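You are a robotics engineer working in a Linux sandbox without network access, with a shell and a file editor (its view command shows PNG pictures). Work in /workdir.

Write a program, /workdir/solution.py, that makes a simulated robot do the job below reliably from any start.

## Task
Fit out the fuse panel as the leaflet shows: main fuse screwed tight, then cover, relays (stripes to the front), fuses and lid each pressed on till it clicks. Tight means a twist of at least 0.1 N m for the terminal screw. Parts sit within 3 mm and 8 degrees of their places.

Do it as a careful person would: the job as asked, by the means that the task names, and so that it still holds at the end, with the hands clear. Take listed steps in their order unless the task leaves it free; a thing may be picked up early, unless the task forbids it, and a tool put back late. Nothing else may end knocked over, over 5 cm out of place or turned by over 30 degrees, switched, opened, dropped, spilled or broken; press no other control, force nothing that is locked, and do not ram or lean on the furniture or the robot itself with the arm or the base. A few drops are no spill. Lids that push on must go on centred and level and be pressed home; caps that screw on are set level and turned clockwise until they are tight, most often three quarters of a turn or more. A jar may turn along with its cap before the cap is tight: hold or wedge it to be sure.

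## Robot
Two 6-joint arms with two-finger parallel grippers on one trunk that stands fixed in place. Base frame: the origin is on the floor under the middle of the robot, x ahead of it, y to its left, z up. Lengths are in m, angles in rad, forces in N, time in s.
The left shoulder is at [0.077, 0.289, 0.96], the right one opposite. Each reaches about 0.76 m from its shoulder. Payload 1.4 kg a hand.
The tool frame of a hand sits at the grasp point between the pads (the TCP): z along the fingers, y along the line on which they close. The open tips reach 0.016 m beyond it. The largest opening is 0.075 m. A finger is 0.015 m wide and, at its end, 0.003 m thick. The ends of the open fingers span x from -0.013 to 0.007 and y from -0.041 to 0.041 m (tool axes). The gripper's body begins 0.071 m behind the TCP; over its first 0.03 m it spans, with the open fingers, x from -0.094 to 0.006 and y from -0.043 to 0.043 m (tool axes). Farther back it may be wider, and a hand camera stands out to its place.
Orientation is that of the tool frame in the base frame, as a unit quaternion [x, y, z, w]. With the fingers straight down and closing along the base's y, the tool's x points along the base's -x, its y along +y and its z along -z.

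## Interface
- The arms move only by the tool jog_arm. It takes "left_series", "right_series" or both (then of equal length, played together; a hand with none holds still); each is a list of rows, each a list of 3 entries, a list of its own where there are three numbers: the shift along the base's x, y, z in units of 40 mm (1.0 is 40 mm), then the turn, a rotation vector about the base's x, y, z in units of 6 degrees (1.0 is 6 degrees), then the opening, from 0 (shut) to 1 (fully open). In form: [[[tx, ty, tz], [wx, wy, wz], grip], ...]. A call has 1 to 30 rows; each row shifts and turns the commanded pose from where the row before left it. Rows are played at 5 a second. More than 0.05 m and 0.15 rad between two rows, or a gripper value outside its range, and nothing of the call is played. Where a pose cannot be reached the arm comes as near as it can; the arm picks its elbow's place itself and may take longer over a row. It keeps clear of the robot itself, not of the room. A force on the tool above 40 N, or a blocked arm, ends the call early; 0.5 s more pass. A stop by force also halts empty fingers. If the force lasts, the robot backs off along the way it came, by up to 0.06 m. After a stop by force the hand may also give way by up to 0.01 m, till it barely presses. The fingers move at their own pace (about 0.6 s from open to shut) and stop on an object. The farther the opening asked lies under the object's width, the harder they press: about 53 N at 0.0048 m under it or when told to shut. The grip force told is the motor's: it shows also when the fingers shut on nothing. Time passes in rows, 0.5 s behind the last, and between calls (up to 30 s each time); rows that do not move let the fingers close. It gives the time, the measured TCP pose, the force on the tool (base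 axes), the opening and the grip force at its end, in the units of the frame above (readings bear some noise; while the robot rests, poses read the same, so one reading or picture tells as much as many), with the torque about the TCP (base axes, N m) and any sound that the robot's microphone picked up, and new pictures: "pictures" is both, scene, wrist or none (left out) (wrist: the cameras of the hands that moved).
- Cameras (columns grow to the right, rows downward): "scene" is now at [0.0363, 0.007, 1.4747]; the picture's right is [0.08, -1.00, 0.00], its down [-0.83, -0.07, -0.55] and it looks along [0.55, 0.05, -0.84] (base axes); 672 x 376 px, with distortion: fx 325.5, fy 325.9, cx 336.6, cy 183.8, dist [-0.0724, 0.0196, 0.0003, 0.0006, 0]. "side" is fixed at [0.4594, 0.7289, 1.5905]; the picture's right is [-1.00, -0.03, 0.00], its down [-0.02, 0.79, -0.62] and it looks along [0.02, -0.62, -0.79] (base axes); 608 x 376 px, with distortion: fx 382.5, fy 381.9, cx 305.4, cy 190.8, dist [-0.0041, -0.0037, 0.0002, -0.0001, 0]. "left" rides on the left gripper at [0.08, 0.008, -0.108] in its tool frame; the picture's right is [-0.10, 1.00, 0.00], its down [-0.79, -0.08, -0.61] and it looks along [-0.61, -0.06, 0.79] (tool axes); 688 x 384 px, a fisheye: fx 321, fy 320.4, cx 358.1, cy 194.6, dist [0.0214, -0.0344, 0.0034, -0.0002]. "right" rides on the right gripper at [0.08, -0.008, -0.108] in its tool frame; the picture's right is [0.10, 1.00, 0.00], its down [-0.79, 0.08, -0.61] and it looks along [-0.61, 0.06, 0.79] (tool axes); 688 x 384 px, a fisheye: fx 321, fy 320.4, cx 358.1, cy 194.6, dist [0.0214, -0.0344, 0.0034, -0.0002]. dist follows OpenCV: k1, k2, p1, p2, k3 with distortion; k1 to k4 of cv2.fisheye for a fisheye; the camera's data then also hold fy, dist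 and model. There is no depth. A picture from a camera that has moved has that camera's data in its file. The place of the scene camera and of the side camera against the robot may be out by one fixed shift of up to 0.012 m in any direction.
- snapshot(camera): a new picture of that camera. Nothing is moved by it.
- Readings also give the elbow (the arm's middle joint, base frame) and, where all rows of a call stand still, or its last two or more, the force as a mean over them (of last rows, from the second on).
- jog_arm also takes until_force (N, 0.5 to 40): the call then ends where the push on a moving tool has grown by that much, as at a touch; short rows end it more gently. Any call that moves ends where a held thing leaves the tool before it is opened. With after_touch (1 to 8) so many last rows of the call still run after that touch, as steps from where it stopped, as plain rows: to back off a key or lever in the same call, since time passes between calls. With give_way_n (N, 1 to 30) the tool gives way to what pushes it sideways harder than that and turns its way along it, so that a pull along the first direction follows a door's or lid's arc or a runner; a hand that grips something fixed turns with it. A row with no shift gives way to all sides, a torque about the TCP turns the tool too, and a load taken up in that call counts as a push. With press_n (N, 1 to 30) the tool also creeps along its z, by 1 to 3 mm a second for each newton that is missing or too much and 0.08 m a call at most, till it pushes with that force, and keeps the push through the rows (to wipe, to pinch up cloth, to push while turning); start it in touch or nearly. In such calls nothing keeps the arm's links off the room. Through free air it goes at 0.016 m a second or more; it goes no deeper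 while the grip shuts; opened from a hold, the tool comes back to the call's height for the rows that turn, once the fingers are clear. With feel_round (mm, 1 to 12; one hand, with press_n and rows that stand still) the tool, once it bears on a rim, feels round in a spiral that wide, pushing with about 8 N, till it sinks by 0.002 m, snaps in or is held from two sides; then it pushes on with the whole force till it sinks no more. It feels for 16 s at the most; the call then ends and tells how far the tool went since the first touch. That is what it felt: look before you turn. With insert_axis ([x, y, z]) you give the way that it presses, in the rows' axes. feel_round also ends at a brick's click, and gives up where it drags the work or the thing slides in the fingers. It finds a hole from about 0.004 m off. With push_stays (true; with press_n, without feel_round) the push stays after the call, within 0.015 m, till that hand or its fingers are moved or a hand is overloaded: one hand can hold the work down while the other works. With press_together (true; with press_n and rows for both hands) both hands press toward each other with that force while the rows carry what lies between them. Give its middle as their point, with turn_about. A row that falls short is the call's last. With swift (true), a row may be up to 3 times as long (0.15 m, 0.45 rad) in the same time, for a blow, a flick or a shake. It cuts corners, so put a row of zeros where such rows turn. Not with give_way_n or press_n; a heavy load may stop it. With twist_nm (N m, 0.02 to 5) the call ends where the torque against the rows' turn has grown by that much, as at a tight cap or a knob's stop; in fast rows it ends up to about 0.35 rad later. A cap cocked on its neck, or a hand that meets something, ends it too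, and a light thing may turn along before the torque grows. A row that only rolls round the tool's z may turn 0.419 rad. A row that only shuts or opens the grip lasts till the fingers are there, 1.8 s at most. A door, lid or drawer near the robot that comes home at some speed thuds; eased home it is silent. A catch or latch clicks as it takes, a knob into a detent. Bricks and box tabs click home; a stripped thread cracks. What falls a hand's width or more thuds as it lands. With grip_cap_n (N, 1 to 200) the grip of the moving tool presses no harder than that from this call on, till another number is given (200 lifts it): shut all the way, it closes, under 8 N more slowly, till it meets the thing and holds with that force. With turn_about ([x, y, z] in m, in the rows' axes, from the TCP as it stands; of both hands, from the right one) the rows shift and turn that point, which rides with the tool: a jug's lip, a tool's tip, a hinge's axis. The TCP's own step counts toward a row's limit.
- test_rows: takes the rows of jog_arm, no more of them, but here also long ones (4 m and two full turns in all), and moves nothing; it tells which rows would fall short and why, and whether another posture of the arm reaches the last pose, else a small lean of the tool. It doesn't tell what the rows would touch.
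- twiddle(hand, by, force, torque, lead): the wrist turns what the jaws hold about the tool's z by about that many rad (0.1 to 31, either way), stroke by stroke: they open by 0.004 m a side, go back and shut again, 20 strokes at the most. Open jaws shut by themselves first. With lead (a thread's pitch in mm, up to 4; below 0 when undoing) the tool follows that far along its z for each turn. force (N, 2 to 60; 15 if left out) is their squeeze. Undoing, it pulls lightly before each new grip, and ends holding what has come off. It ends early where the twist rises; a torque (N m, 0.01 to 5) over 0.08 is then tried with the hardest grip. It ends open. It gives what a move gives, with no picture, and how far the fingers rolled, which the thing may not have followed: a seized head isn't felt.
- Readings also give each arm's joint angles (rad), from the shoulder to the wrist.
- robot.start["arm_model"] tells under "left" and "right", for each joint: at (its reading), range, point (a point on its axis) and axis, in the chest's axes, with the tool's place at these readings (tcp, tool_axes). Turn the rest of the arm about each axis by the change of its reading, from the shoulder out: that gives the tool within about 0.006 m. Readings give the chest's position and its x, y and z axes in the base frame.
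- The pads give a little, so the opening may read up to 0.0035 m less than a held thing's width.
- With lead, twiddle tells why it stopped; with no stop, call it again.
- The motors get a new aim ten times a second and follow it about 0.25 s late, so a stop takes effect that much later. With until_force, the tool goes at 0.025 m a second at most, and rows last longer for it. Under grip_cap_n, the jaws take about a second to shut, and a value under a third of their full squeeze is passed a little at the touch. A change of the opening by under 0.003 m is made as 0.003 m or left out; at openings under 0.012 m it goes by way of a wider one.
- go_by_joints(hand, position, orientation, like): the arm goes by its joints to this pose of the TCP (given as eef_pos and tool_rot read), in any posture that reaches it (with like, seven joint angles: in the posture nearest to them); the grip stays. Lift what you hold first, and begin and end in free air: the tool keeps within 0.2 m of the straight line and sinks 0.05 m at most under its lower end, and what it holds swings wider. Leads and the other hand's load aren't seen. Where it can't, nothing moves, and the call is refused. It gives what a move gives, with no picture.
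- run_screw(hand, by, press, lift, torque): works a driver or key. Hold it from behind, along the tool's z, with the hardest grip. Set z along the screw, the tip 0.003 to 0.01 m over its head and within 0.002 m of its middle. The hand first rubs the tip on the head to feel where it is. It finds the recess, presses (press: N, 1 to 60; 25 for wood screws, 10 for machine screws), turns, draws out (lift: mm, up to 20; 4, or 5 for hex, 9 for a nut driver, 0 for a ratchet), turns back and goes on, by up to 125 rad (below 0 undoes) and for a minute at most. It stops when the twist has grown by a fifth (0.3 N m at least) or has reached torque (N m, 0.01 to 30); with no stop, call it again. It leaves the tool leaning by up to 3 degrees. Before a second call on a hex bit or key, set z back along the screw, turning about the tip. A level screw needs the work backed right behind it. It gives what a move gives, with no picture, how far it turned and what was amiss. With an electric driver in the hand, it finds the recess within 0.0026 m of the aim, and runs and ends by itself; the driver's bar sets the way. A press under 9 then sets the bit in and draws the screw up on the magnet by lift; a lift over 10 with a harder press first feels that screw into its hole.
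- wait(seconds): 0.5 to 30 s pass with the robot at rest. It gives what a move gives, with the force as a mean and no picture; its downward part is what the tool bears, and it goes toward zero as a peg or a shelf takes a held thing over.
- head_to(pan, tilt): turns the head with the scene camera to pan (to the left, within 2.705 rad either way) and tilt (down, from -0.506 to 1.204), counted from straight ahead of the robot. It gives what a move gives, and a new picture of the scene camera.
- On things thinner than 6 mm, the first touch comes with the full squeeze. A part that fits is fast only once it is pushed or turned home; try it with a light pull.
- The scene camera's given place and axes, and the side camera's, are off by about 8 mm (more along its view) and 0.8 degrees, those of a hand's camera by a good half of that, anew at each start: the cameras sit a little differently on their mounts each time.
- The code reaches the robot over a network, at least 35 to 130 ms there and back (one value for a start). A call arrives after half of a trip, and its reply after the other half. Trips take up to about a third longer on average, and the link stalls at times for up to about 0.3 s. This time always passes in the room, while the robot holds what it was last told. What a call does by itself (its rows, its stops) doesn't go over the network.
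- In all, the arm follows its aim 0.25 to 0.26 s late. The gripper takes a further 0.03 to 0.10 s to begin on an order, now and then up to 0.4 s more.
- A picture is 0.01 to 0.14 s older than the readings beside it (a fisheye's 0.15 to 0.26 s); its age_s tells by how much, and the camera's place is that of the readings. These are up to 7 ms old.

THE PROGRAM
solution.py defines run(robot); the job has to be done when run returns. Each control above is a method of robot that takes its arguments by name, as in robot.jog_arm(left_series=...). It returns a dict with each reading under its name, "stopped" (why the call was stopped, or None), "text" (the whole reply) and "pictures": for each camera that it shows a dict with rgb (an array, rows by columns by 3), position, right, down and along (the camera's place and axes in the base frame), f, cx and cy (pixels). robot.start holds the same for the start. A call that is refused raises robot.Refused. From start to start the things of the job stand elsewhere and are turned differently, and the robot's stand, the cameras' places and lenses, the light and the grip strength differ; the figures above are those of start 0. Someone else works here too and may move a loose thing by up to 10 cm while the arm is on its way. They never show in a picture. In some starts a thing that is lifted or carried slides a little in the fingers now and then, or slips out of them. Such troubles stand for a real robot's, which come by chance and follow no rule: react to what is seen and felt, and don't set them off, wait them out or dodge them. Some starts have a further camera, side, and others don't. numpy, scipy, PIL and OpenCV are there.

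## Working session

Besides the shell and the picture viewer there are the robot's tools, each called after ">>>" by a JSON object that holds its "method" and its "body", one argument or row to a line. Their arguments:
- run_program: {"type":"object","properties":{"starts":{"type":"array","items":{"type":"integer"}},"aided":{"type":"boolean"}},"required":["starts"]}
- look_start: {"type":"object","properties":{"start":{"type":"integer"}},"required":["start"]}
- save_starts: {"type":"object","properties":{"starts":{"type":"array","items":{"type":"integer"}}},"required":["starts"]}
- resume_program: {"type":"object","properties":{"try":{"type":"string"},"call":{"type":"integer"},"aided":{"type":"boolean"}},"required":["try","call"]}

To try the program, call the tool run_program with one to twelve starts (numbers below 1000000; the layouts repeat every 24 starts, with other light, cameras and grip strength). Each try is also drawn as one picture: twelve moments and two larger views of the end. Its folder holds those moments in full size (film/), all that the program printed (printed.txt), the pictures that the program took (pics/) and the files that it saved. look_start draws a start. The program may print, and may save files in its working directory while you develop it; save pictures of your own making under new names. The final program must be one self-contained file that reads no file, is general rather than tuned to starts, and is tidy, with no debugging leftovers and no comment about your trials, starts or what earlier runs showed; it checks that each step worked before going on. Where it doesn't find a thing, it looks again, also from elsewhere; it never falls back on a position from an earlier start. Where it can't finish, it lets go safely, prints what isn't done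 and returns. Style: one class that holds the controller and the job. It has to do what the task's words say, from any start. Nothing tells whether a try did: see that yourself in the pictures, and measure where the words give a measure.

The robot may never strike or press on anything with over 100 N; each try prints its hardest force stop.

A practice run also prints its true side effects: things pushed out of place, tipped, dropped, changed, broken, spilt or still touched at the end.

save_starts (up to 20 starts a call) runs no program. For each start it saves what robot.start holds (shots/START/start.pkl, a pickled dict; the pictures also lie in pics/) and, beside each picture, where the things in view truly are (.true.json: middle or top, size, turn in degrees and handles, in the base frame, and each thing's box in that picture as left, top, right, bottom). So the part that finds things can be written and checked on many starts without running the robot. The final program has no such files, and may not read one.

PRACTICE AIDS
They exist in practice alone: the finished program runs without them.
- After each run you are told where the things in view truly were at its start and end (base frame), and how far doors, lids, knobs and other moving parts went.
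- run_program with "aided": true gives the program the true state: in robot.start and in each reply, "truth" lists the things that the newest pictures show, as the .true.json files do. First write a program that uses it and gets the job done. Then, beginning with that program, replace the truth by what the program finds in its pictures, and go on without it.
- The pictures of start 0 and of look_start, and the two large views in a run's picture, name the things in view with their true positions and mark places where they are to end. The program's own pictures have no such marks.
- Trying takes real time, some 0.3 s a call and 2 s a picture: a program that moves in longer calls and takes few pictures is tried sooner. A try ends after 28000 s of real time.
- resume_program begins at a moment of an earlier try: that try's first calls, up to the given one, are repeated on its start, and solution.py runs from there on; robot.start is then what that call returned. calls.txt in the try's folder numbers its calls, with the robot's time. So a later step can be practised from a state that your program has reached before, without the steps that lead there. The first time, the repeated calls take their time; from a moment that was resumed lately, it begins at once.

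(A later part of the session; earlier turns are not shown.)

```bash
cd /workdir && cp -r dev tmp/dev_bak_2300 && cat tmp/ff.py tmp/fp.py tmp/off.py tmp/ed.py; grep -n "DROP\|fallen\|RESULT\|TROUBLE" runs/066_start*/dbg.txt | cut -c1-260
```

```text
from off import *
import time
CASES=[('relay 01',(119,120),(464,-100)),('relay 11',(121,122),(498,-204)),('relay 00',(121,122),(470,-249)),('relay 10',(121,122),(470,-249)),('driver',(123,124),(455,-375)),('cover',(125,126),(772,-472)),
 ('fuse 13',(130,131),(702,138)),('fuse 03',(134,135),(355,85)),('fuse 10',(132,133),(500,275)),('fuse 01',(132,133),(500,275))]
def prep(ns):
    views=[]
    for n in ns:
        s,v=load('064',n); views.append(v)
    for k,t in s.things.items():
        t.fallen=False
    for k in ('fuse 00','fuse 02','fuse 11','relay 10'):
        t=s.things[k]; t.on,t.at=t.origin; t.lost=False
    return s,views
if __name__=='__main__':
  ims=[];labs=[]
  for name,ns,p in [CASES[int(k)] for k in sys.argv[1:]] or CASES:
    if name=='relay 10': continue
    s,views=prep(ns); p=np.r_[np.array(p)*MM,TABLE]; t0=time.time()
    ok=s.find_fallen(views,name,p); t=s.things[name]
    print(name,ok,t.fallen,t.found,'mid',carry(t.at,fallen_kind(name).body.mean(0))*1e3,'up',t.at[2,:3],f'{time.time()-t0:.1f}s\n')
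    part=joined((np.eye(4),t.model),(np.eye(4),fallen_kind(name).extra))
    for v in views:
        c=carry(t.at,fallen_kind(name).body.mean(0)) if ok else p
        im=up(v,2.5,1.2)
        if ok: draw(im,v,part,t.at,2.5)
        o=s.outline(v,name,p)
        if o is not None: cv2.polylines(im,[np.int32(project(v,np.c_[o[:,0]*MM,np.full(len(o),TABLE)])*2.5)],True,(255,0,255),1)
        u=(project(v,c)*2.5).astype(int); h=140
        im=cv2.copyMakeBorder(im,h,h,h,h,0)[u[1]:u[1]+2*h,u[0]:u[0]+2*h][::-1,::-1]
        ims.append(im); labs.append(name)
  sheet(ims,6,'a.png',labs)
from ff import *
import os
if not os.path.exists('fallen.pkl'):
    R={}
    for name,ns,p in CASES:
        if name=='relay 10': continue
        s,views=prep(ns); s.verbose=False; s.find_fallen(views,name,np.r_[np.array(p)*MM,TABLE]); R[name]=s.things[name].at
    pickle.dump(R,open('fallen.pkl','wb'))
R=pickle.load(open('fallen.pkl','rb'))
def desc(s,name,p):
    T=s.pose(name)@p.grasp; U=p.seat@p.hold
    return f"{p.hand} pick tilt {p.tilt/DEG:.0f} head {heading_of(T)/DEG:.0f} m{p.margin:.2f} w{p.widths[0]/MM+5:.0f} -> {p.holder} final={p.final} at {p.seat[:3,3]*1e3} up {p.seat[2,:3]} tilt {tilts_in(U[None],np.array([0,0,1.]))[0][0]/DEG:.0f} head {heading_of(U)/DEG:.0f} cost {p.cost:.2f}"
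if __name__=='__main__':
  for name in R:
    s,views=prep((134,135)); s.verbose=False
    for k,at in R.items():
        t=s.things[k]; t.on,t.at,t.lost,t.fallen,t.found=None,at,False,True,True
    seats=[s.pose('panel')@x for x in both_ways(24,81,0)] if name.startswith('fuse') else []
    print(name,s.pose(name)[:3,3]*1e3,s.pose(name)[2,:3])
    for k in range(5):
        t0=time.time(); p=s.plan_righting(name,seats)
        if not p: print('   NONE',f'{time.time()-t0:.0f}s'); break
        print('  ',desc(s,name,p),f'{time.time()-t0:.0f}s',flush=True)
        s.attach(name,p.holder,p.seat)
        if p.seat[2,2]>0.99: break
import sys,glob; sys.path.insert(0,'/workdir/dev')
from job import *
from hook import *
import types
class X(Debug,Job):
    def note(s,*w):
        if s.verbose: print(*[fmt(x) for x in w])
    def shown(s,*a,**k): pass
def load(run,n,cls=X):
    d=glob.glob(f'/workdir/runs/{run}*')[0]
    hand,now,state=pickle.load(open(f'{d}/v/{n:04d}.pkl','rb'))
    s=cls(types.SimpleNamespace(start=now)); s.restore(state); s.now=now
    s.play=lambda *a,**k: None
    v=super(Debug,s).wrist_view(hand)
    return s,v
class Ed:
    def __init__(s,p): s.p='/workdir/'+p; s.s=open(s.p).read()
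    def __enter__(s): return s
    def __exit__(s,*a):
        if a[0] is None: open(s.p,'w').write(s.s)
    def __call__(s,a,b,n=1):
        assert s.s.count(a)>=1,('MISSING',a)
        assert n==0 or s.s.count(a)==n,('COUNT',s.s.count(a),a)
        s.s=s.s.replace(a,b)
    def between(s,a,b,new):
        i=s.s.index(a); j=s.s.index(b,i+1); s.s=s.s[:i]+new+s.s[j:]
runs/066_start28/dbg.txt:44:[16] DROP relay 01 row 12 of 22 [604.64 -22.94 845.92]
runs/066_start28/dbg.txt:45:[17] TROUBLE a blue relay let go for practice 
runs/066_start28/dbg.txt:68:[22] fallen relay 01 []
runs/066_start28/dbg.txt:95:[30] fallen relay 01 [(0.69, 386, [-1.0, 0.04, 0.04]), (0.69, 385, [-1.0, 0.04, 0.04]), (0.69, 383, [-1.0, 0.04, 0.04]), (0.67, 373, [0.04, 1.0, 0.04]), (0.67, 373, [0.04, 1.0, 0.04]), (0.67, 372, [0.04, 1.0, 0.04])]
runs/066_start28/dbg.txt:96:[30] TROUBLE a blue relay no grasp stands the relay 01 up 
runs/066_start28/dbg.txt:113:[36] fallen relay 01 [(0.68, 375, [0.02, 1.0, 0.04]), (0.68, 375, [0.03, 1.0, 0.04]), (0.68, 374, [0.02, 1.0, 0.04]), (0.69, 369, [-1.0, 0.03, 0.05]), (0.69, 368, [-1.0, 0.03, 0.05]), (0.68, 364, [-1.0, 0.03, 0.05])]
runs/066_start28/dbg.txt:114:[36] TROUBLE a blue relay no grasp stands the relay 01 up 
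runs/066_start28/dbg.txt:131:[42] fallen relay 01 [(0.71, 381, [-1.0, 0.01, 0.05]), (0.71, 376, [-1.0, 0.01, 0.05]), (0.71, 376, [-1.0, 0.01, 0.05]), (0.68, 379, [-0.0, -1.0, 0.05]), (0.66, 367, [0.04, 1.0, 0.05]), (0.76, 307, [1.0, 0.0, -0.05])]
runs/066_start28/dbg.txt:132:[42] TROUBLE a blue relay no grasp stands the relay 01 up 
runs/066_start28/dbg.txt:133:[42] RESULT a blue relay given up
runs/066_start28/dbg.txt:148:[48] DROP fuse 01 row 6 of 10 [582.96 159.52 806.68]
runs/066_start28/dbg.txt:149:[49] TROUBLE a green fuse let go for practice 
runs/066_start28/dbg.txt:166:[55] fallen fuse 01 []
runs/066_start28/dbg.txt:177:[58] fallen fuse 01 [(0.53, 197, [0.52, 0.82, -0.24]), (0.51, 187, [-0.53, -0.82, -0.24]), (0.5, 182, [0.54, 0.81, -0.25]), (0.48, 177, [-0.54, -0.8, -0.25]), (0.41, 189, [0.65, -0.74, -0.18]), (0.41, 188, [-0.65, 0.74, -0.18])]
runs/066_start28/dbg.txt:178:[58] TROUBLE a green fuse no grasp stands the fuse 01 up 
runs/066_start28/dbg.txt:195:[63] fallen fuse 01 [(0.48, 236, [0.39, 0.85, -0.37]), (0.46, 232, [0.39, 0.84, -0.38]), (0.47, 223, [0.51, -0.84, -0.17]), (0.46, 230, [-0.39, -0.84, -0.37]), (0.46, 221, [-0.37, -0.85, -0.38]), (0.46, 221, [-0.51, 0.84, -0.17])]
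runs/066_start28/dbg.txt:196:[63] TROUBLE a green fuse no grasp stands the fuse 01 up 
runs/066_start28/dbg.txt:213:[68] fallen fuse 01 [(0.56, 213, [0.54, 0.84, 0.0]), (0.55, 212, [0.54, 0.84, 0.0]), (0.55, 210, [-0.53, -0.85, 0.0]), (0.55, 209, [-0.54, -0.84, 0.0]), (0.52, 205, [-0.57, -0.78, -0.28]), (0.48, 203, [-0.56, 0.82, 0.1])]
runs/066_start28/dbg.txt:214:[68] TROUBLE a green fuse no grasp stands the fuse 01 up 
runs/066_start28/dbg.txt:215:[68] RESULT a green fuse given up
runs/066_start28/dbg.txt:237:[76] DROP driver row 2 of 11 [ 497.86 -270.45  820.23]
runs/066_start28/dbg.txt:238:[77] TROUBLE driver let go for practice 
runs/066_start28/dbg.txt:255:[82] fallen driver [(0.43, 155, [0.03, 0.63, -0.78]), (0.39, 147, [-0.53, 0.01, -0.85]), (0.4, 143, [0.11, 0.51, -0.85]), (0.41, 139, [0.08, 0.53, -0.85]), (0.37, 136, [-0.05, -0.53, -0.85]), (0.34, 145, [-0.02, -0.63, -0.78])]
runs/066_start28/dbg.txt:265:[86] fallen driver [(0.24, 108, [-0.97, -0.1, 0.24]), (0.24, 108, [0.97, 0.06, 0.25]), (0.23, 108, [-0.97, -0.06, 0.25]), (0.23, 106, [0.97, 0.1, 0.24]), (0.24, 93, [-0.6, 0.16, -0.78]), (0.23, 91, [0.61, -0.17, -0.78])]
runs/066_start28/dbg.txt:277:[90] fallen driver [(0.56, 180, [0.02, 0.44, -0.9]), (0.52, 168, [-0.04, -0.44, -0.9]), (0.45, 147, [-0.42, 0.0, -0.91]), (0.34, 188, [-0.5, -0.43, -0.75]), (0.45, 142, [0.41, 0.0, -0.91]), (0.36, 170, [0.18, -0.46, -0.87])]
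runs/066_start28/dbg.txt:293:[91] TROUBLE driver the driver does not lie where it was seen 
runs/066_start28/dbg.txt:310:[97] fallen driver [(0.45, 224, [0.23, -0.56, -0.8]), (0.4, 213, [0.56, 0.43, -0.71]), (0.4, 210, [-0.55, -0.43, -0.71]), (0.36, 178, [-0.38, 0.59, -0.72]), (0.32, 196, [0.25, -0.55, -0.8]), (0.36, 174, [0.37, -0.59, -0.72])]
runs/066_start28/dbg.txt:320:[101] fallen driver [(0.24, 101, [0.9, 0.13, 0.41]), (0.23, 101, [-0.9, -0.13, 0.41]), (0.23, 100, [0.11, -0.95, 0.3]), (0.21, 105, [-0.35, 0.89, 0.3]), (0.22, 104, [0.36, -0.88, 0.31]), (0.21, 97, [0.12, -0.95, 0.29])]
runs/066_start28/dbg.txt:332:[105] fallen driver [(0.38, 188, [0.54, 0.21, -0.82]), (0.38, 183, [-0.54, -0.21, -0.82]), (0.35, 179, [-0.61, -0.22, -0.76]), (0.34, 180, [-0.19, 0.6, -0.77]), (0.34, 178, [0.19, -0.6, -0.78]), (0.34, 173, [0.62, 0.23, -0.75])]
runs/066_start28/dbg.txt:352:[108] fallen driver [(0.4, 210, [-0.16, -0.93, 0.32]), (0.4, 208, [0.18, 0.93, 0.32]), (0.42, 169, [-0.06, 0.04, 1.0]), (0.41, 170, [0.06, -0.04, 1.0]), (0.41, 167, [0.05, -0.03, 1.0]), (0.4, 166, [-0.05, 0.05, 1.0])]
runs/066_start28/dbg.txt:355:[108] TROUBLE driver the driver is lost 
runs/066_start28/dbg.txt:372:[113] fallen driver [(0.35, 178, [0.63, 0.32, -0.71]), (0.33, 173, [-0.64, -0.29, -0.71]), (0.29, 153, [1.0, 0.09, -0.03]), (0.28, 149, [-1.0, -0.09, -0.03]), (0.27, 144, [1.0, 0.07, -0.03]), (0.27, 143, [-1.0, -0.08, -0.03])]
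runs/066_start28/dbg.txt:382:[117] fallen driver [(0.34, 97, [-0.38, 0.69, -0.61]), (0.34, 98, [0.4, -0.68, -0.61]), (0.34, 95, [0.4, -0.68, -0.62]), (0.34, 95, [-0.4, 0.68, -0.61]), (0.33, 93, [0.65, 0.45, -0.61]), (0.33, 92, [-0.65, -0.45, -0.61])]
runs/066_start28/dbg.txt:392:[121] fallen driver [(0.2, 102, [-0.99, -0.05, 0.14]), (0.19, 100, [-0.03, 0.99, 0.17]), (0.19, 98, [0.99, 0.04, 0.14]), (0.17, 92, [0.03, -0.98, 0.17]), (0.17, 90, [-0.0, 1.0, 0.07]), (0.17, 89, [0.0, -1.0, 0.08])]
runs/066_start28/dbg.txt:403:[124] fallen driver [(0.42, 216, [-0.49, -0.35, -0.8]), (0.42, 216, [0.49, 0.35, -0.8]), (0.41, 215, [0.49, 0.35, -0.8]), (0.41, 212, [-0.49, -0.35, -0.8]), (0.38, 204, [0.41, -0.5, -0.77]), (0.41, 165, [0.45, -0.17, -0.88])]
runs/066_start28/dbg.txt:416:[126] fallen driver [(0.36, 101, [-0.1, 0.99, -0.02]), (0.35, 98, [-0.1, 0.99, -0.03]), (0.34, 98, [0.1, -0.99, -0.03]), (0.34, 97, [0.1, -0.99, -0.03]), (0.32, 94, [-1.0, -0.09, -0.02]), (0.45, 68, [-1.0, 0.02, -0.01])]
runs/066_start28/dbg.txt:417:[126] TROUBLE driver the driver is lost 
runs/066_start28/dbg.txt:418:[126] RESULT driver given up
runs/066_start32/dbg.txt:46:[17] DROP main fuse row 4 of 8 [ 478.90 -106.79  811.68]
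runs/066_start32/dbg.txt:47:[18] TROUBLE laying the main fuse let go for practice 
runs/066_start32/dbg.txt:70:[24] fallen main fuse [(0.82, 347, [0.29, 0.07, -0.96]), (0.81, 350, [-0.3, -0.08, -0.95]), (0.81, 346, [0.3, 0.08, -0.95]), (0.81, 346, [-0.3, -0.08, -0.95]), (0.73, 374, [-0.3, 0.07, 0.95]), (0.73, 373, [0.3, -0.07, 0.95])]
runs/066_start32/dbg.txt:86:[27] fallen main fuse [(0.88, 435, [-0.31, -0.03, -0.95]), (0.88, 435, [0.31, 0.03, -0.95]), (0.88, 434, [0.31, 0.03, -0.95]), (0.88, 434, [0.31, 0.03, -0.95]), (0.88, 432, [-0.31, -0.03, -0.95]), (0.88, 420, [-0.31, -0.03, -0.95])]
runs/066_start32/dbg.txt:87:[27] TROUBLE laying the main fuse no grasp stands the main fuse up 
runs/066_start32/dbg.txt:110:[33] fallen main fuse [(0.88, 440, [-0.3, -0.02, -0.95]), (0.88, 440, [0.3, 0.03, -0.95]), (0.87, 438, [-0.3, -0.03, -0.95]), (0.87, 437, [-0.3, -0.02, -0.95]), (0.87, 436, [0.3, 0.03, -0.95]), (0.87, 436, [0.3, 0.03, -0.95])]
runs/066_start32/dbg.txt:111:[33] TROUBLE laying the main fuse no grasp stands the main fuse up 
runs/066_start32/dbg.txt:134:[38] fallen main fuse [(0.9, 430, [0.31, 0.02, -0.95]), (0.9, 430, [0.31, 0.02, -0.95]), (0.9, 430, [-0.31, -0.03, -0.95]), (0.9, 429, [-0.31, -0.02, -0.95]), (0.9, 428, [-0.31, -0.02, -0.95]), (0.88, 420, [0.31, 0.03, -0.95])]
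runs/066_start32/dbg.txt:135:[38] TROUBLE laying the main fuse no grasp stands the main fuse up 
runs/066_start32/dbg.txt:136:[38] RESULT laying the main fuse given up
runs/066_start32/dbg.txt:164:[49] DROP fuse 13 row 2 of 13 [391.24 179.67 825.45]
runs/066_start32/dbg.txt:165:[50] TROUBLE a red fuse let go for practice 
runs/066_start32/dbg.txt:184:[56] fallen fuse 13 [(0.69, 152, [0.04, -0.99, 0.12]), (0.69, 151, [-0.04, 0.99, 0.12]), (0.73, 138, [-0.06, 0.98, 0.18]), (0.73, 136, [0.06, -0.98, 0.18]), (0.72, 132, [0.06, -0.98, 0.18]), (0.72, 131, [-0.06, 0.98, 0.18])]
runs/066_start32/dbg.txt:200:[59] fallen fuse 13 [(0.72, 187, [0.09, -0.99, 0.1]), (0.71, 187, [0.09, -0.99, 0.1]), (0.71, 187, [-0.09, 0.99, 0.1]), (0.69, 192, [-0.06, 0.99, 0.1]), (0.73, 151, [-0.11, 0.99, 0.13]), (0.73, 151, [0.11, -0.99, 0.13])]
runs/066_start32/dbg.txt:260:[87] RESULT a red fuse True
runs/066_start32/dbg.txt:280:[94] DROP relay 11 row 16 of 22 [452.94 -65.94 833.78]
runs/066_start32/dbg.txt:281:[95] TROUBLE a brown relay let go for practice 
runs/066_start32/dbg.txt:298:[100] fallen relay 11 []
runs/066_start32/dbg.txt:316:[104] fallen relay 11 [(0.74, 375, [1.0, -0.02, 0.01]), (0.73, 374, [1.0, -0.02, 0.01]), (0.73, 373, [1.0, -0.02, 0.01]), (0.72, 348, [-1.0, 0.02, 0.03]), (0.7, 343, [-1.0, 0.02, 0.03]), (0.7, 342, [-1.0, 0.02, 0.03])]
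runs/066_start32/dbg.txt:337:[116] fallen relay 11 [(0.87, 326, [0.01, -0.0, 1.0]), (0.87, 326, [0.01, -0.0, 1.0]), (0.87, 326, [0.01, -0.0, 1.0]), (0.62, 349, [0.01, 0.02, -1.0]), (0.62, 347, [0.01, 0.02, -1.0]), (0.62, 346, [0.01, 0.02, -1.0])]
runs/066_start32/dbg.txt:369:[132] RESULT a brown relay True
runs/066_start51/dbg.txt:41:[18] DROP cover row 4 of 13 [ 638.68 -381.17  831.45]
runs/066_start51/dbg.txt:42:[19] TROUBLE the cover let go for practice 
runs/066_start51/dbg.txt:58:[24] fallen cover [(0.79, 397, [-0.01, -0.0, 1.0]), (0.79, 396, [0.01, 0.0, 1.0]), (0.79, 396, [-0.01, -0.0, 1.0]), (0.79, 396, [0.01, 0.0, 1.0]), (0.79, 396, [0.01, 0.0, 1.0]), (0.79, 395, [-0.01, -0.0, 1.0])]
runs/066_start51/dbg.txt:89:[40] RESULT the cover True
runs/066_start51/dbg.txt:117:[51] DROP fuse 03 row 8 of 12 [534.44  84.42 806.25]
runs/066_start51/dbg.txt:118:[52] TROUBLE a yellow fuse let go for practice 
runs/066_start51/dbg.txt:140:[58] fallen fuse 03 [(0.66, 281, [-0.04, -1.0, 0.03]), (0.66, 281, [0.04, 1.0, 0.03]), (0.67, 276, [-0.04, -1.0, 0.03]), (0.66, 274, [-0.05, -1.0, 0.03]), (0.66, 273, [0.05, 1.0, 0.03]), (0.66, 272, [0.05, 1.0, 0.03])]
runs/066_start51/dbg.txt:165:[71] fallen fuse 03 [(0.62, 267, [-0.15, -0.99, -0.08]), (0.62, 266, [-0.14, -0.98, -0.1]), (0.62, 266, [0.14, 0.98, -0.1]), (0.62, 265, [0.15, 0.98, -0.09]), (0.62, 264, [0.15, 0.98, -0.08]), (0.62, 263, [-0.15, -0.98, -0.09])]
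runs/066_start51/dbg.txt:166:[71] TROUBLE a yellow fuse no grasp stands the fuse 03 up 
runs/066_start51/dbg.txt:182:[76] fallen fuse 03 [(0.57, 249, [-0.15, -0.98, -0.11]), (0.55, 242, [-0.16, -0.98, -0.11]), (0.56, 241, [-0.16, -0.98, -0.1]), (0.55, 241, [0.16, 0.98, -0.11]), (0.55, 241, [0.16, 0.98, -0.11]), (0.55, 240, [0.16, 0.98, -0.1])]
runs/066_start51/dbg.txt:183:[76] TROUBLE a yellow fuse no grasp stands the fuse 03 up 
runs/066_start51/dbg.txt:199:[82] fallen fuse 03 [(0.62, 271, [0.03, 0.97, -0.24]), (0.62, 271, [-0.03, -0.97, -0.24]), (0.62, 270, [0.03, 0.97, -0.24]), (0.62, 270, [-0.03, -0.97, -0.24]), (0.57, 251, [-0.1, -0.98, -0.19]), (0.56, 249, [0.1, 0.98, -0.19])]
runs/066_start51/dbg.txt:233:[95] fallen fuse 03 [(0.61, 308, [0.04, -0.89, -0.45]), (0.61, 307, [-0.04, 0.89, -0.45]), (0.61, 305, [0.04, -0.89, -0.45]), (0.6, 304, [-0.04, 0.89, -0.45]), (0.6, 280, [-0.09, -0.93, -0.34]), (0.59, 278, [0.08, 0.94, -0.34])]
runs/066_start51/dbg.txt:234:[95] TROUBLE a yellow fuse no grasp stands the fuse 03 up 
runs/066_start51/dbg.txt:235:[95] RESULT a yellow fuse given up
runs/066_start51/dbg.txt:255:[102] DROP relay 00 row 8 of 12 [537.06 -66.49 811.29]
runs/066_start51/dbg.txt:256:[103] TROUBLE a white relay let go for practice 
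runs/066_start51/dbg.txt:272:[109] fallen relay 00 []
runs/066_start51/dbg.txt:283:[112] fallen relay 00 [(0.73, 399, [-1.0, -0.01, 0.03]), (0.73, 397, [-1.0, -0.01, 0.03]), (0.72, 395, [-1.0, -0.01, 0.03]), (0.67, 369, [1.0, 0.01, 0.03]), (0.67, 369, [1.0, 0.01, 0.03]), (0.67, 367, [1.0, 0.01, 0.03])]
runs/066_start51/dbg.txt:284:[112] TROUBLE a white relay no grasp stands the relay 00 up 
runs/066_start51/dbg.txt:300:[117] fallen relay 00 [(0.72, 394, [-1.0, -0.01, 0.04]), (0.72, 394, [-1.0, -0.01, 0.04]), (0.72, 393, [-1.0, -0.01, 0.04]), (0.66, 365, [-0.01, 1.0, 0.04]), (0.66, 363, [0.01, -1.0, 0.03]), (0.66, 364, [-0.01, 1.0, 0.04])]
runs/066_start51/dbg.txt:301:[117] TROUBLE a white relay no grasp stands the relay 00 up 
runs/066_start51/dbg.txt:317:[122] fallen relay 00 [(0.76, 404, [-1.0, -0.02, 0.05]), (0.73, 386, [-1.0, -0.02, 0.05]), (0.73, 385, [-1.0, -0.02, 0.05]), (0.65, 361, [1.0, 0.02, 0.04]), (0.65, 359, [1.0, 0.02, 0.04]), (0.66, 355, [1.0, 0.02, 0.04])]
runs/066_start51/dbg.txt:318:[122] TROUBLE a white relay no grasp stands the relay 00 up 
runs/066_start51/dbg.txt:319:[122] RESULT a white relay given up
runs/066_start73/dbg.txt:47:[18] DROP driver row 6 of 11 [ 639.48 -189.21  823.26]
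runs/066_start73/dbg.txt:48:[19] TROUBLE driver let go for practice 
runs/066_start73/dbg.txt:65:[24] fallen driver [(0.58, 316, [-0.99, -0.15, 0.03]), (0.58, 316, [-0.99, -0.15, 0.03]), (0.58, 315, [-0.99, -0.15, 0.03]), (0.58, 315, [0.99, 0.15, 0.04]), (0.36, 187, [0.98, -0.18, -0.03]), (0.0, 182, [0.33, 0.94, -0.03])]
runs/066_start73/dbg.txt:86:[28] fallen driver [(0.37, 191, [-0.99, 0.13, -0.06]), (0.36, 185, [-0.99, 0.13, -0.05]), (0.36, 183, [0.99, -0.13, -0.05]), (0.35, 178, [-0.99, 0.13, -0.05]), (0.32, 165, [0.99, -0.12, -0.05]), (0.32, 164, [0.99, -0.14, -0.05])]
runs/066_start73/dbg.txt:100:[31] fallen driver [(0.68, 371, [0.99, 0.07, 0.12]), (0.68, 370, [-0.99, -0.06, 0.12]), (0.67, 365, [0.99, 0.02, 0.13]), (0.67, 362, [-0.99, -0.07, 0.11]), (0.67, 363, [-0.99, -0.02, 0.13]), (0.66, 360, [0.99, 0.07, 0.11])]
runs/066_start73/dbg.txt:127:[36] TROUBLE driver the right arm has no free way to its goal 
runs/066_start73/dbg.txt:171:[48] fallen driver [(0.67, 370, [0.99, 0.07, 0.12]), (0.67, 369, [0.99, 0.07, 0.12]), (0.66, 368, [0.99, 0.07, 0.12]), (0.66, 367, [-0.99, -0.06, 0.12]), (0.33, 179, [0.99, 0.0, -0.13]), (0.33, 178, [0.99, -0.0, -0.13])]
runs/066_start73/dbg.txt:191:[53] TROUBLE driver the right arm has no free way to its goal 
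runs/066_start73/dbg.txt:193:[54] TROUBLE driver the right arm has no free way to its goal 
runs/066_start73/dbg.txt:194:[54] RESULT driver given up
runs/066_start73/dbg.txt:241:[70] DROP fuse 00 row 7 of 18 [647.90 198.65 835.24]
runs/066_start73/dbg.txt:242:[71] TROUBLE a orange fuse let go for practice 
runs/066_start73/dbg.txt:259:[76] fallen fuse 00 [(0.76, 365, [-0.02, 0.01, -1.0]), (0.75, 364, [-0.02, 0.01, -1.0]), (0.75, 364, [0.02, -0.01, -1.0]), (0.75, 363, [-0.02, 0.01, -1.0]), (0.75, 362, [0.02, -0.01, -1.0]), (0.75, 361, [0.02, -0.01, -1.0])]
runs/066_start73/dbg.txt:260:[76] TROUBLE a orange fuse no grasp stands the fuse 00 up 
runs/066_start73/dbg.txt:277:[81] fallen fuse 00 [(0.79, 352, [-0.01, -0.01, -1.0]), (0.79, 352, [0.01, 0.01, -1.0]), (0.78, 350, [0.01, 0.01, -1.0]), (0.78, 350, [-0.01, -0.01, -1.0]), (0.78, 350, [-0.01, -0.01, -1.0]), (0.78, 348, [0.01, 0.01, -1.0])]
runs/066_start73/dbg.txt:278:[81] TROUBLE a orange fuse no grasp stands the fuse 00 up 
runs/066_start73/dbg.txt:295:[86] fallen fuse 00 [(0.73, 326, [0.01, 0.02, -1.0]), (0.72, 324, [-0.01, -0.02, -1.0]), (0.72, 323, [0.01, 0.02, -1.0]), (0.72, 323, [-0.01, -0.02, -1.0]), (0.72, 322, [0.01, 0.02, -1.0]), (0.71, 319, [-0.01, -0.02, -1.0])]
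runs/066_start73/dbg.txt:296:[86] TROUBLE a orange fuse no grasp stands the fuse 00 up 
runs/066_start73/dbg.txt:297:[86] RESULT a orange fuse given up
runs/066_start73/dbg.txt:308:[91] DROP fuse 11 row 8 of 14 [606.10 131.83 836.42]
runs/066_start73/dbg.txt:309:[92] TROUBLE a blue fuse let go for practice 
runs/066_start73/dbg.txt:332:[97] fallen fuse 11 [(0.74, 268, [0.02, 1.0, 0.01]), (0.74, 267, [-0.02, -1.0, 0.01]), (0.74, 267, [-0.02, -1.0, 0.01]), (0.73, 267, [0.02, 1.0, 0.01]), (0.73, 266, [-0.02, -1.0, 0.01]), (0.73, 266, [0.02, 1.0, 0.01])]
runs/066_start73/dbg.txt:348:[100] fallen fuse 11 [(0.65, 297, [0.04, 0.99, 0.14]), (0.65, 295, [-0.04, -0.99, 0.14]), (0.64, 295, [0.04, 0.99, 0.14]), (0.64, 294, [0.04, 0.99, 0.14]), (0.64, 294, [-0.04, -0.99, 0.14]), (0.64, 294, [-0.04, -0.99, 0.14])]
runs/066_start73/dbg.txt:376:[112] fallen fuse 11 [(0.85, 381, [0.05, 1.0, 0.02]), (0.85, 380, [-0.05, -1.0, 0.02]), (0.84, 379, [-0.05, -1.0, 0.02]), (0.84, 379, [0.05, 1.0, 0.02]), (0.84, 378, [0.05, 1.0, 0.02]), (0.84, 378, [-0.05, -1.0, 0.02])]
runs/066_start73/dbg.txt:406:[129] TROUBLE a blue fuse the fingers did not shut on the fuse 11 
runs/066_start73/dbg.txt:421:[137] TROUBLE a blue fuse the fingers did not shut on the fuse 11 
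runs/066_start73/dbg.txt:436:[145] TROUBLE a blue fuse the fingers did not shut on the fuse 11 
runs/066_start73/dbg.txt:437:[145] RESULT a blue fuse given up
```

```bash
cd /workdir && sed -n 332,410p runs/066_start73/dbg.txt | cut -c1-230 | grep -v "shift\|likely"; sed -n 140,166p runs/066_start51/dbg.txt | cut -c1-200| grep -v "shift\|likely"
```

```text
[97] fallen fuse 11 [(0.74, 268, [0.02, 1.0, 0.01]), (0.74, 267, [-0.02, -1.0, 0.01]), (0.74, 267, [-0.02, -1.0, 0.01]), (0.73, 267, [0.02, 1.0, 0.01]), (0.73, 266, [-0.02, -1.0, 0.01]), (0.73, 266, [0.02, 1.0, 0.01])]
[97] travel room 71.17 lift 0
[98] locate panel 0.89 526 [1.01 1.03 0.46] [-0.08 -0.17  0.05]
[98] travel room 83.46 lift 0
[99] locate panel 0.96 389 [ 0.07 -2.05  0.43] [-0.14 -0.08 -0.15]
[99] travel room 69.13 lift 0
[100] locate panel 0.86 254 [1.42 0.28 0.15] [-0.03 -0.21  0.03]
[100] fallen fuse 11 [(0.65, 297, [0.04, 0.99, 0.14]), (0.65, 295, [-0.04, -0.99, 0.14]), (0.64, 295, [0.04, 0.99, 0.14]), (0.64, 294, [0.04, 0.99, 0.14]), (0.64, 294, [-0.04, -0.99, 0.14]), (0.64, 294, [-0.04, -0.99, 0.14])]
[100] pick fuse 11 left tilt 17.95 heading -50.17 margin 0.60
[100] travel room 23.63 lift 0
[101] fit fuse 11 0.60 55 [-2.27  2.31 -1.32 -0.55  0.86 -0.91]
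[101] fit fuse 11 0.41 35 [-0.73  0.12 -0.24 -0.37  0.67 -0.31]
[101] fit fuse 11 0.38 38 [ 0.23 -0.65  0.58  0.01  0.44 -0.33]
[101] fit fuse 11 0.66 57 [ 0.09 -3.06 -1.27 -0.11  0.20 -0.51]
[102] fit fuse 11 0.60 51 [ 1.90  1.91 -3.98 -0.33 -0.10 -0.65]
[102] fit fuse 11 0.44 37 [ 0.28  2.68 -3.04 -2.79 -0.07 -0.00]
[102] fit fuse 11 0.39 38 [ 0.97  2.74 -3.08 -2.97  0.33 -0.13]
[102] fit fuse 11 0.41 35 [ 0.36 -0.22  0.26 -0.38 -0.04  0.07]
[102] fit fuse 11 0.69 59 [-0.02  3.52 -2.24 -1.37  0.07  0.23]
[104] shut t 573.00 tip [-40.57 175.75 -23.09] F [-0.11 -0.03  1.15] M [-0.03  0.06  0.02] open 27.40 49.70
[104] hold fuse 11 [-0.17 -0.81  0.25] [ 0.08 -0.16  0.02]
[105] travel room 20.76 lift 0.0300
[106] fit fuse 11 0.75 47 [ 0.22 -0.96 -0.11  0.01 -0.00  0.01]
[106] fit fuse 11 0.63 40 [ 0.30  1.37  0.06 -0.01 -0.01  0.01]
[107]    << jog_arm 580.60 stopped in row 7 (left hand): the force on the tool changed by as much as was asked; the commanded pose now lies on the row's line, as far along as the tool got stopped in row 7 (left hand): the force on
[107] off seat [-0.49  2.51  0.31] [-0.15  0.10  0.12] F [-0.10 -0.90  0.30] 580.60
[109] travel room 57.24 lift 0
[110] travel room 109.49 lift 0
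[111] travel room 91.87 lift 0
[112] fallen fuse 11 [(0.85, 381, [0.05, 1.0, 0.02]), (0.85, 380, [-0.05, -1.0, 0.02]), (0.84, 379, [-0.05, -1.0, 0.02]), (0.84, 379, [0.05, 1.0, 0.02]), (0.84, 378, [0.05, 1.0, 0.02]), (0.84, 378, [-0.05, -1.0, 0.02])]
[112] pick fuse 11 left tilt -30.00 heading -112.51 margin 0.31
[112] travel room 49.51 lift 0
[113] fit fuse 11 0.85 89 [-0.75 -1.45 -0.49  0.30 -0.11  0.16]
[114] fit fuse 11 0.83 79 [-0.18 -1.81  0.15  0.36 -0.35  0.18]
[116] shut t 617.60 tip [-146.27   93.16  -24.64] F [-1.07  1.11  0.44] M [0.00 0.04 0.01] open 28.10 50.20
[116] hold fuse 11 [ 0.23 -1.37  0.49] [0.08 0.12 0.06]
[117] travel room 41.64 lift 0.10
[119] locate fuse rack 0.61 231 [0.57 1.55 0.27] [ 0.19 -0.07 -0.23]
[119] fit fuse 11 0.68 49 [ 0.07 -0.00 -0.24  0.00 -0.02  0.00]
[119] fit fuse 11 0.65 47 [ 0.08 -0.00 -0.24  0.00 -0.02  0.00]
[119] off seat [-0.86  1.01 34.05] [ 0.44 -0.05  0.34] F [-0.60  0.00 -0.30] 631.50
[120] locate fuse rack 0.66 335 [-0.23 -0.84 -0.05] [-0.08  0.08  0.13]
[120] fit fuse 11 0.72 29 [ 0.01 -0.02 -1.22  0.01 -0.02  0.00]
[120] fit fuse 11 0.72 29 [ 0.01 -0.00 -1.25  0.00 -0.02  0.00]
[120] off seat [ 0.05  0.55 16.32] [-0.09  0.33  0.14] F [-0.80 -0.10  0.90] 635.00
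[121] locate fuse rack 0.67 180 [-0.63  1.37 -1.21] [-0.30  0.12  0.02]
[121] off seat [-0.78 -0.06 10.79] [-0.50 -0.02 -0.08] F [-0.20 -2.10  7.40] 637.40
[121] peck [0.00 0.00] [0.00 0.00] [-0.78 -0.06 10.79] ('truth-est', array([-10.21, -13.84,   3.00]), 'tilt', 3, 'est', np.float64(0.2))
[122] off seat [-2.04 -3.94  9.14] [-2.11 -0.31  0.09] F [-3.70 -3.20  8.70] 639.70
[124] pick fuse 11 left tilt 25.00 heading -18.60 margin 0.95
[124] travel room 32.23 lift 0.0300
[125] locate fuse rack 0.69 479 [ 1.33 -2.06 -0.56] [ 0.12 -0.02 -0.05]
[126] locate fuse rack 0.70 508 [-0.28 -0.09 -0.25] [ 0.04 -0.06 -0.09]
[128] shut t 655.00 tip [-75.17 349.81   6.89] F [0.55 0.15 1.59] M [0.00 0.04 0.02] open 0.00 36.30
[129] TROUBLE a blue fuse the fingers did not shut on the fuse 11 
[130] travel room 39.36 lift 0
[132] survey stand [ 0.53 -0.36] 94.60 0.75
[132] survey fuse rack [0.51 0.33] -18.72 0.63
[132] survey relay rack [ 0.51 -0.21] 36.00 0.74
[58] fallen fuse 03 [(0.66, 281, [-0.04, -1.0, 0.03]), (0.66, 281, [0.04, 1.0, 0.03]), (0.67, 276, [-0.04, -1.0, 0.03]), (0.66, 274, [-0.05, -1.0, 0.03]), (0.66, 273, [0.05, 1.0, 0.03]), (0.66, 272, [
[58] pick fuse 03 left tilt 20.00 heading -83.35 margin 0.45
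[58] travel room 51.83 lift 0
[59] fit fuse 03 0.57 48 [ 0.51 -3.39 -1.18  0.21  1.16 -0.09]
[59] fit fuse 03 0.28 24 [ 0.44 -0.13 -0.32  0.18  0.36  0.29]
[59] fit fuse 03 0.33 28 [-0.26 -0.20 -0.19  0.20  0.16  0.24]
[59] fit fuse 03 0.85 71 [-0.06 -3.30 -2.70  2.25  0.18 -0.53]
[60] fit fuse 03 0.86 71 [-0.14 -0.96 -2.98  3.13 -0.04 -0.40]
[62] shut t 216.30 tip [ 14.54 102.83   6.02] F [ 0.60 -0.09  0.94] M [ 0.01  0.03 -0.02] open 27.30 56.60
[62] hold fuse 03 [ 0.62  1.74 -0.52] [-0.16  0.09 -0.08]
[63] travel room 20.80 lift 0.0300
[64] fit fuse 03 0.88 53 [-0.10 -0.64  0.04  0.04  0.00  0.01]
[64] fit fuse 03 0.87 52 [-0.13 -0.73 -0.05  0.03  0.00  0.01]
[65]    << jog_arm 223.50 stopped in row 7 (left hand): the force on the tool changed by as much as was asked; the commanded pose now lies on the row's line, as far along as the tool got stopped in ro
[65] off seat [-0.63 -2.39 -0.09] [ 0.27  0.01 -0.01] F [-1.50  0.40  0.50] 223.50
[67] travel room 41.51 lift 0
[68] travel room 63.75 lift 0
[69] travel room 73.57 lift 0
[70] travel room 68.67 lift 0
[71] fallen fuse 03 [(0.62, 267, [-0.15, -0.99, -0.08]), (0.62, 266, [-0.14, -0.98, -0.1]), (0.62, 266, [0.14, 0.98, -0.1]), (0.62, 265, [0.15, 0.98, -0.09]), (0.62, 264, [0.15, 0.98, -0.08]), (0.62, 
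[71] TROUBLE a yellow fuse no grasp stands the fuse 03 up 
```

```bash
cd /workdir && ls runs | tail -22; for r in runs/05[6-9]* runs/06[0-3]*; do awk '/=====/{lab=$3" "$4" "$5" "$6} / peck /{print lab, $0}' $r/dbg.txt | grep -E "fuse|relay" | grep -v main | sed -E 's/^([0-9]+) .*peck \[[^]]*\] \[[^]]*\] \[([^]]*)\].*/\1 \2/' | awk '{printf "%s:%s ", $1,$4}'; echo; done
```

```text
047_start43
048_start25
049_start25
050_start25
051_start28
052_start27
053_start51
054_start62
055_start45
056_start32
057_start49
058_start73
060_start67
061_start75
062_start62
063_start62
064_start62
065_start62
066_start28
066_start32
066_start51
066_start73
8:7.52 9:7.78 10:7.83 11:7.67 12:7.98 13:7.59 14:6.96 15:7.93 16:8.98 17:8.12 18:8.55 19:9.61 

8:6.33 9:7.44 10:7.33 11:7.00 12:9.22 13:12.06 13:9.16 14:8.63 15:12.36 15:12.25 15:8.52 16:9.31 17:9.23 18:12.76 18:13.05 18:8.63 19:12.65 19:12.66 19:8.21 
8:7.24 9:7.63 10:7.63 10:8.00 11:6.39 12:6.25 13:7.10 14:12.36 14:12.31 14:8.04 15:11.75 15:8.15 16:8.99 17:8.50 18:12.72 18:12.67 18:12.72 18:7.08 19:8.85 
8:7.43 9:7.08 10:6.77 
```

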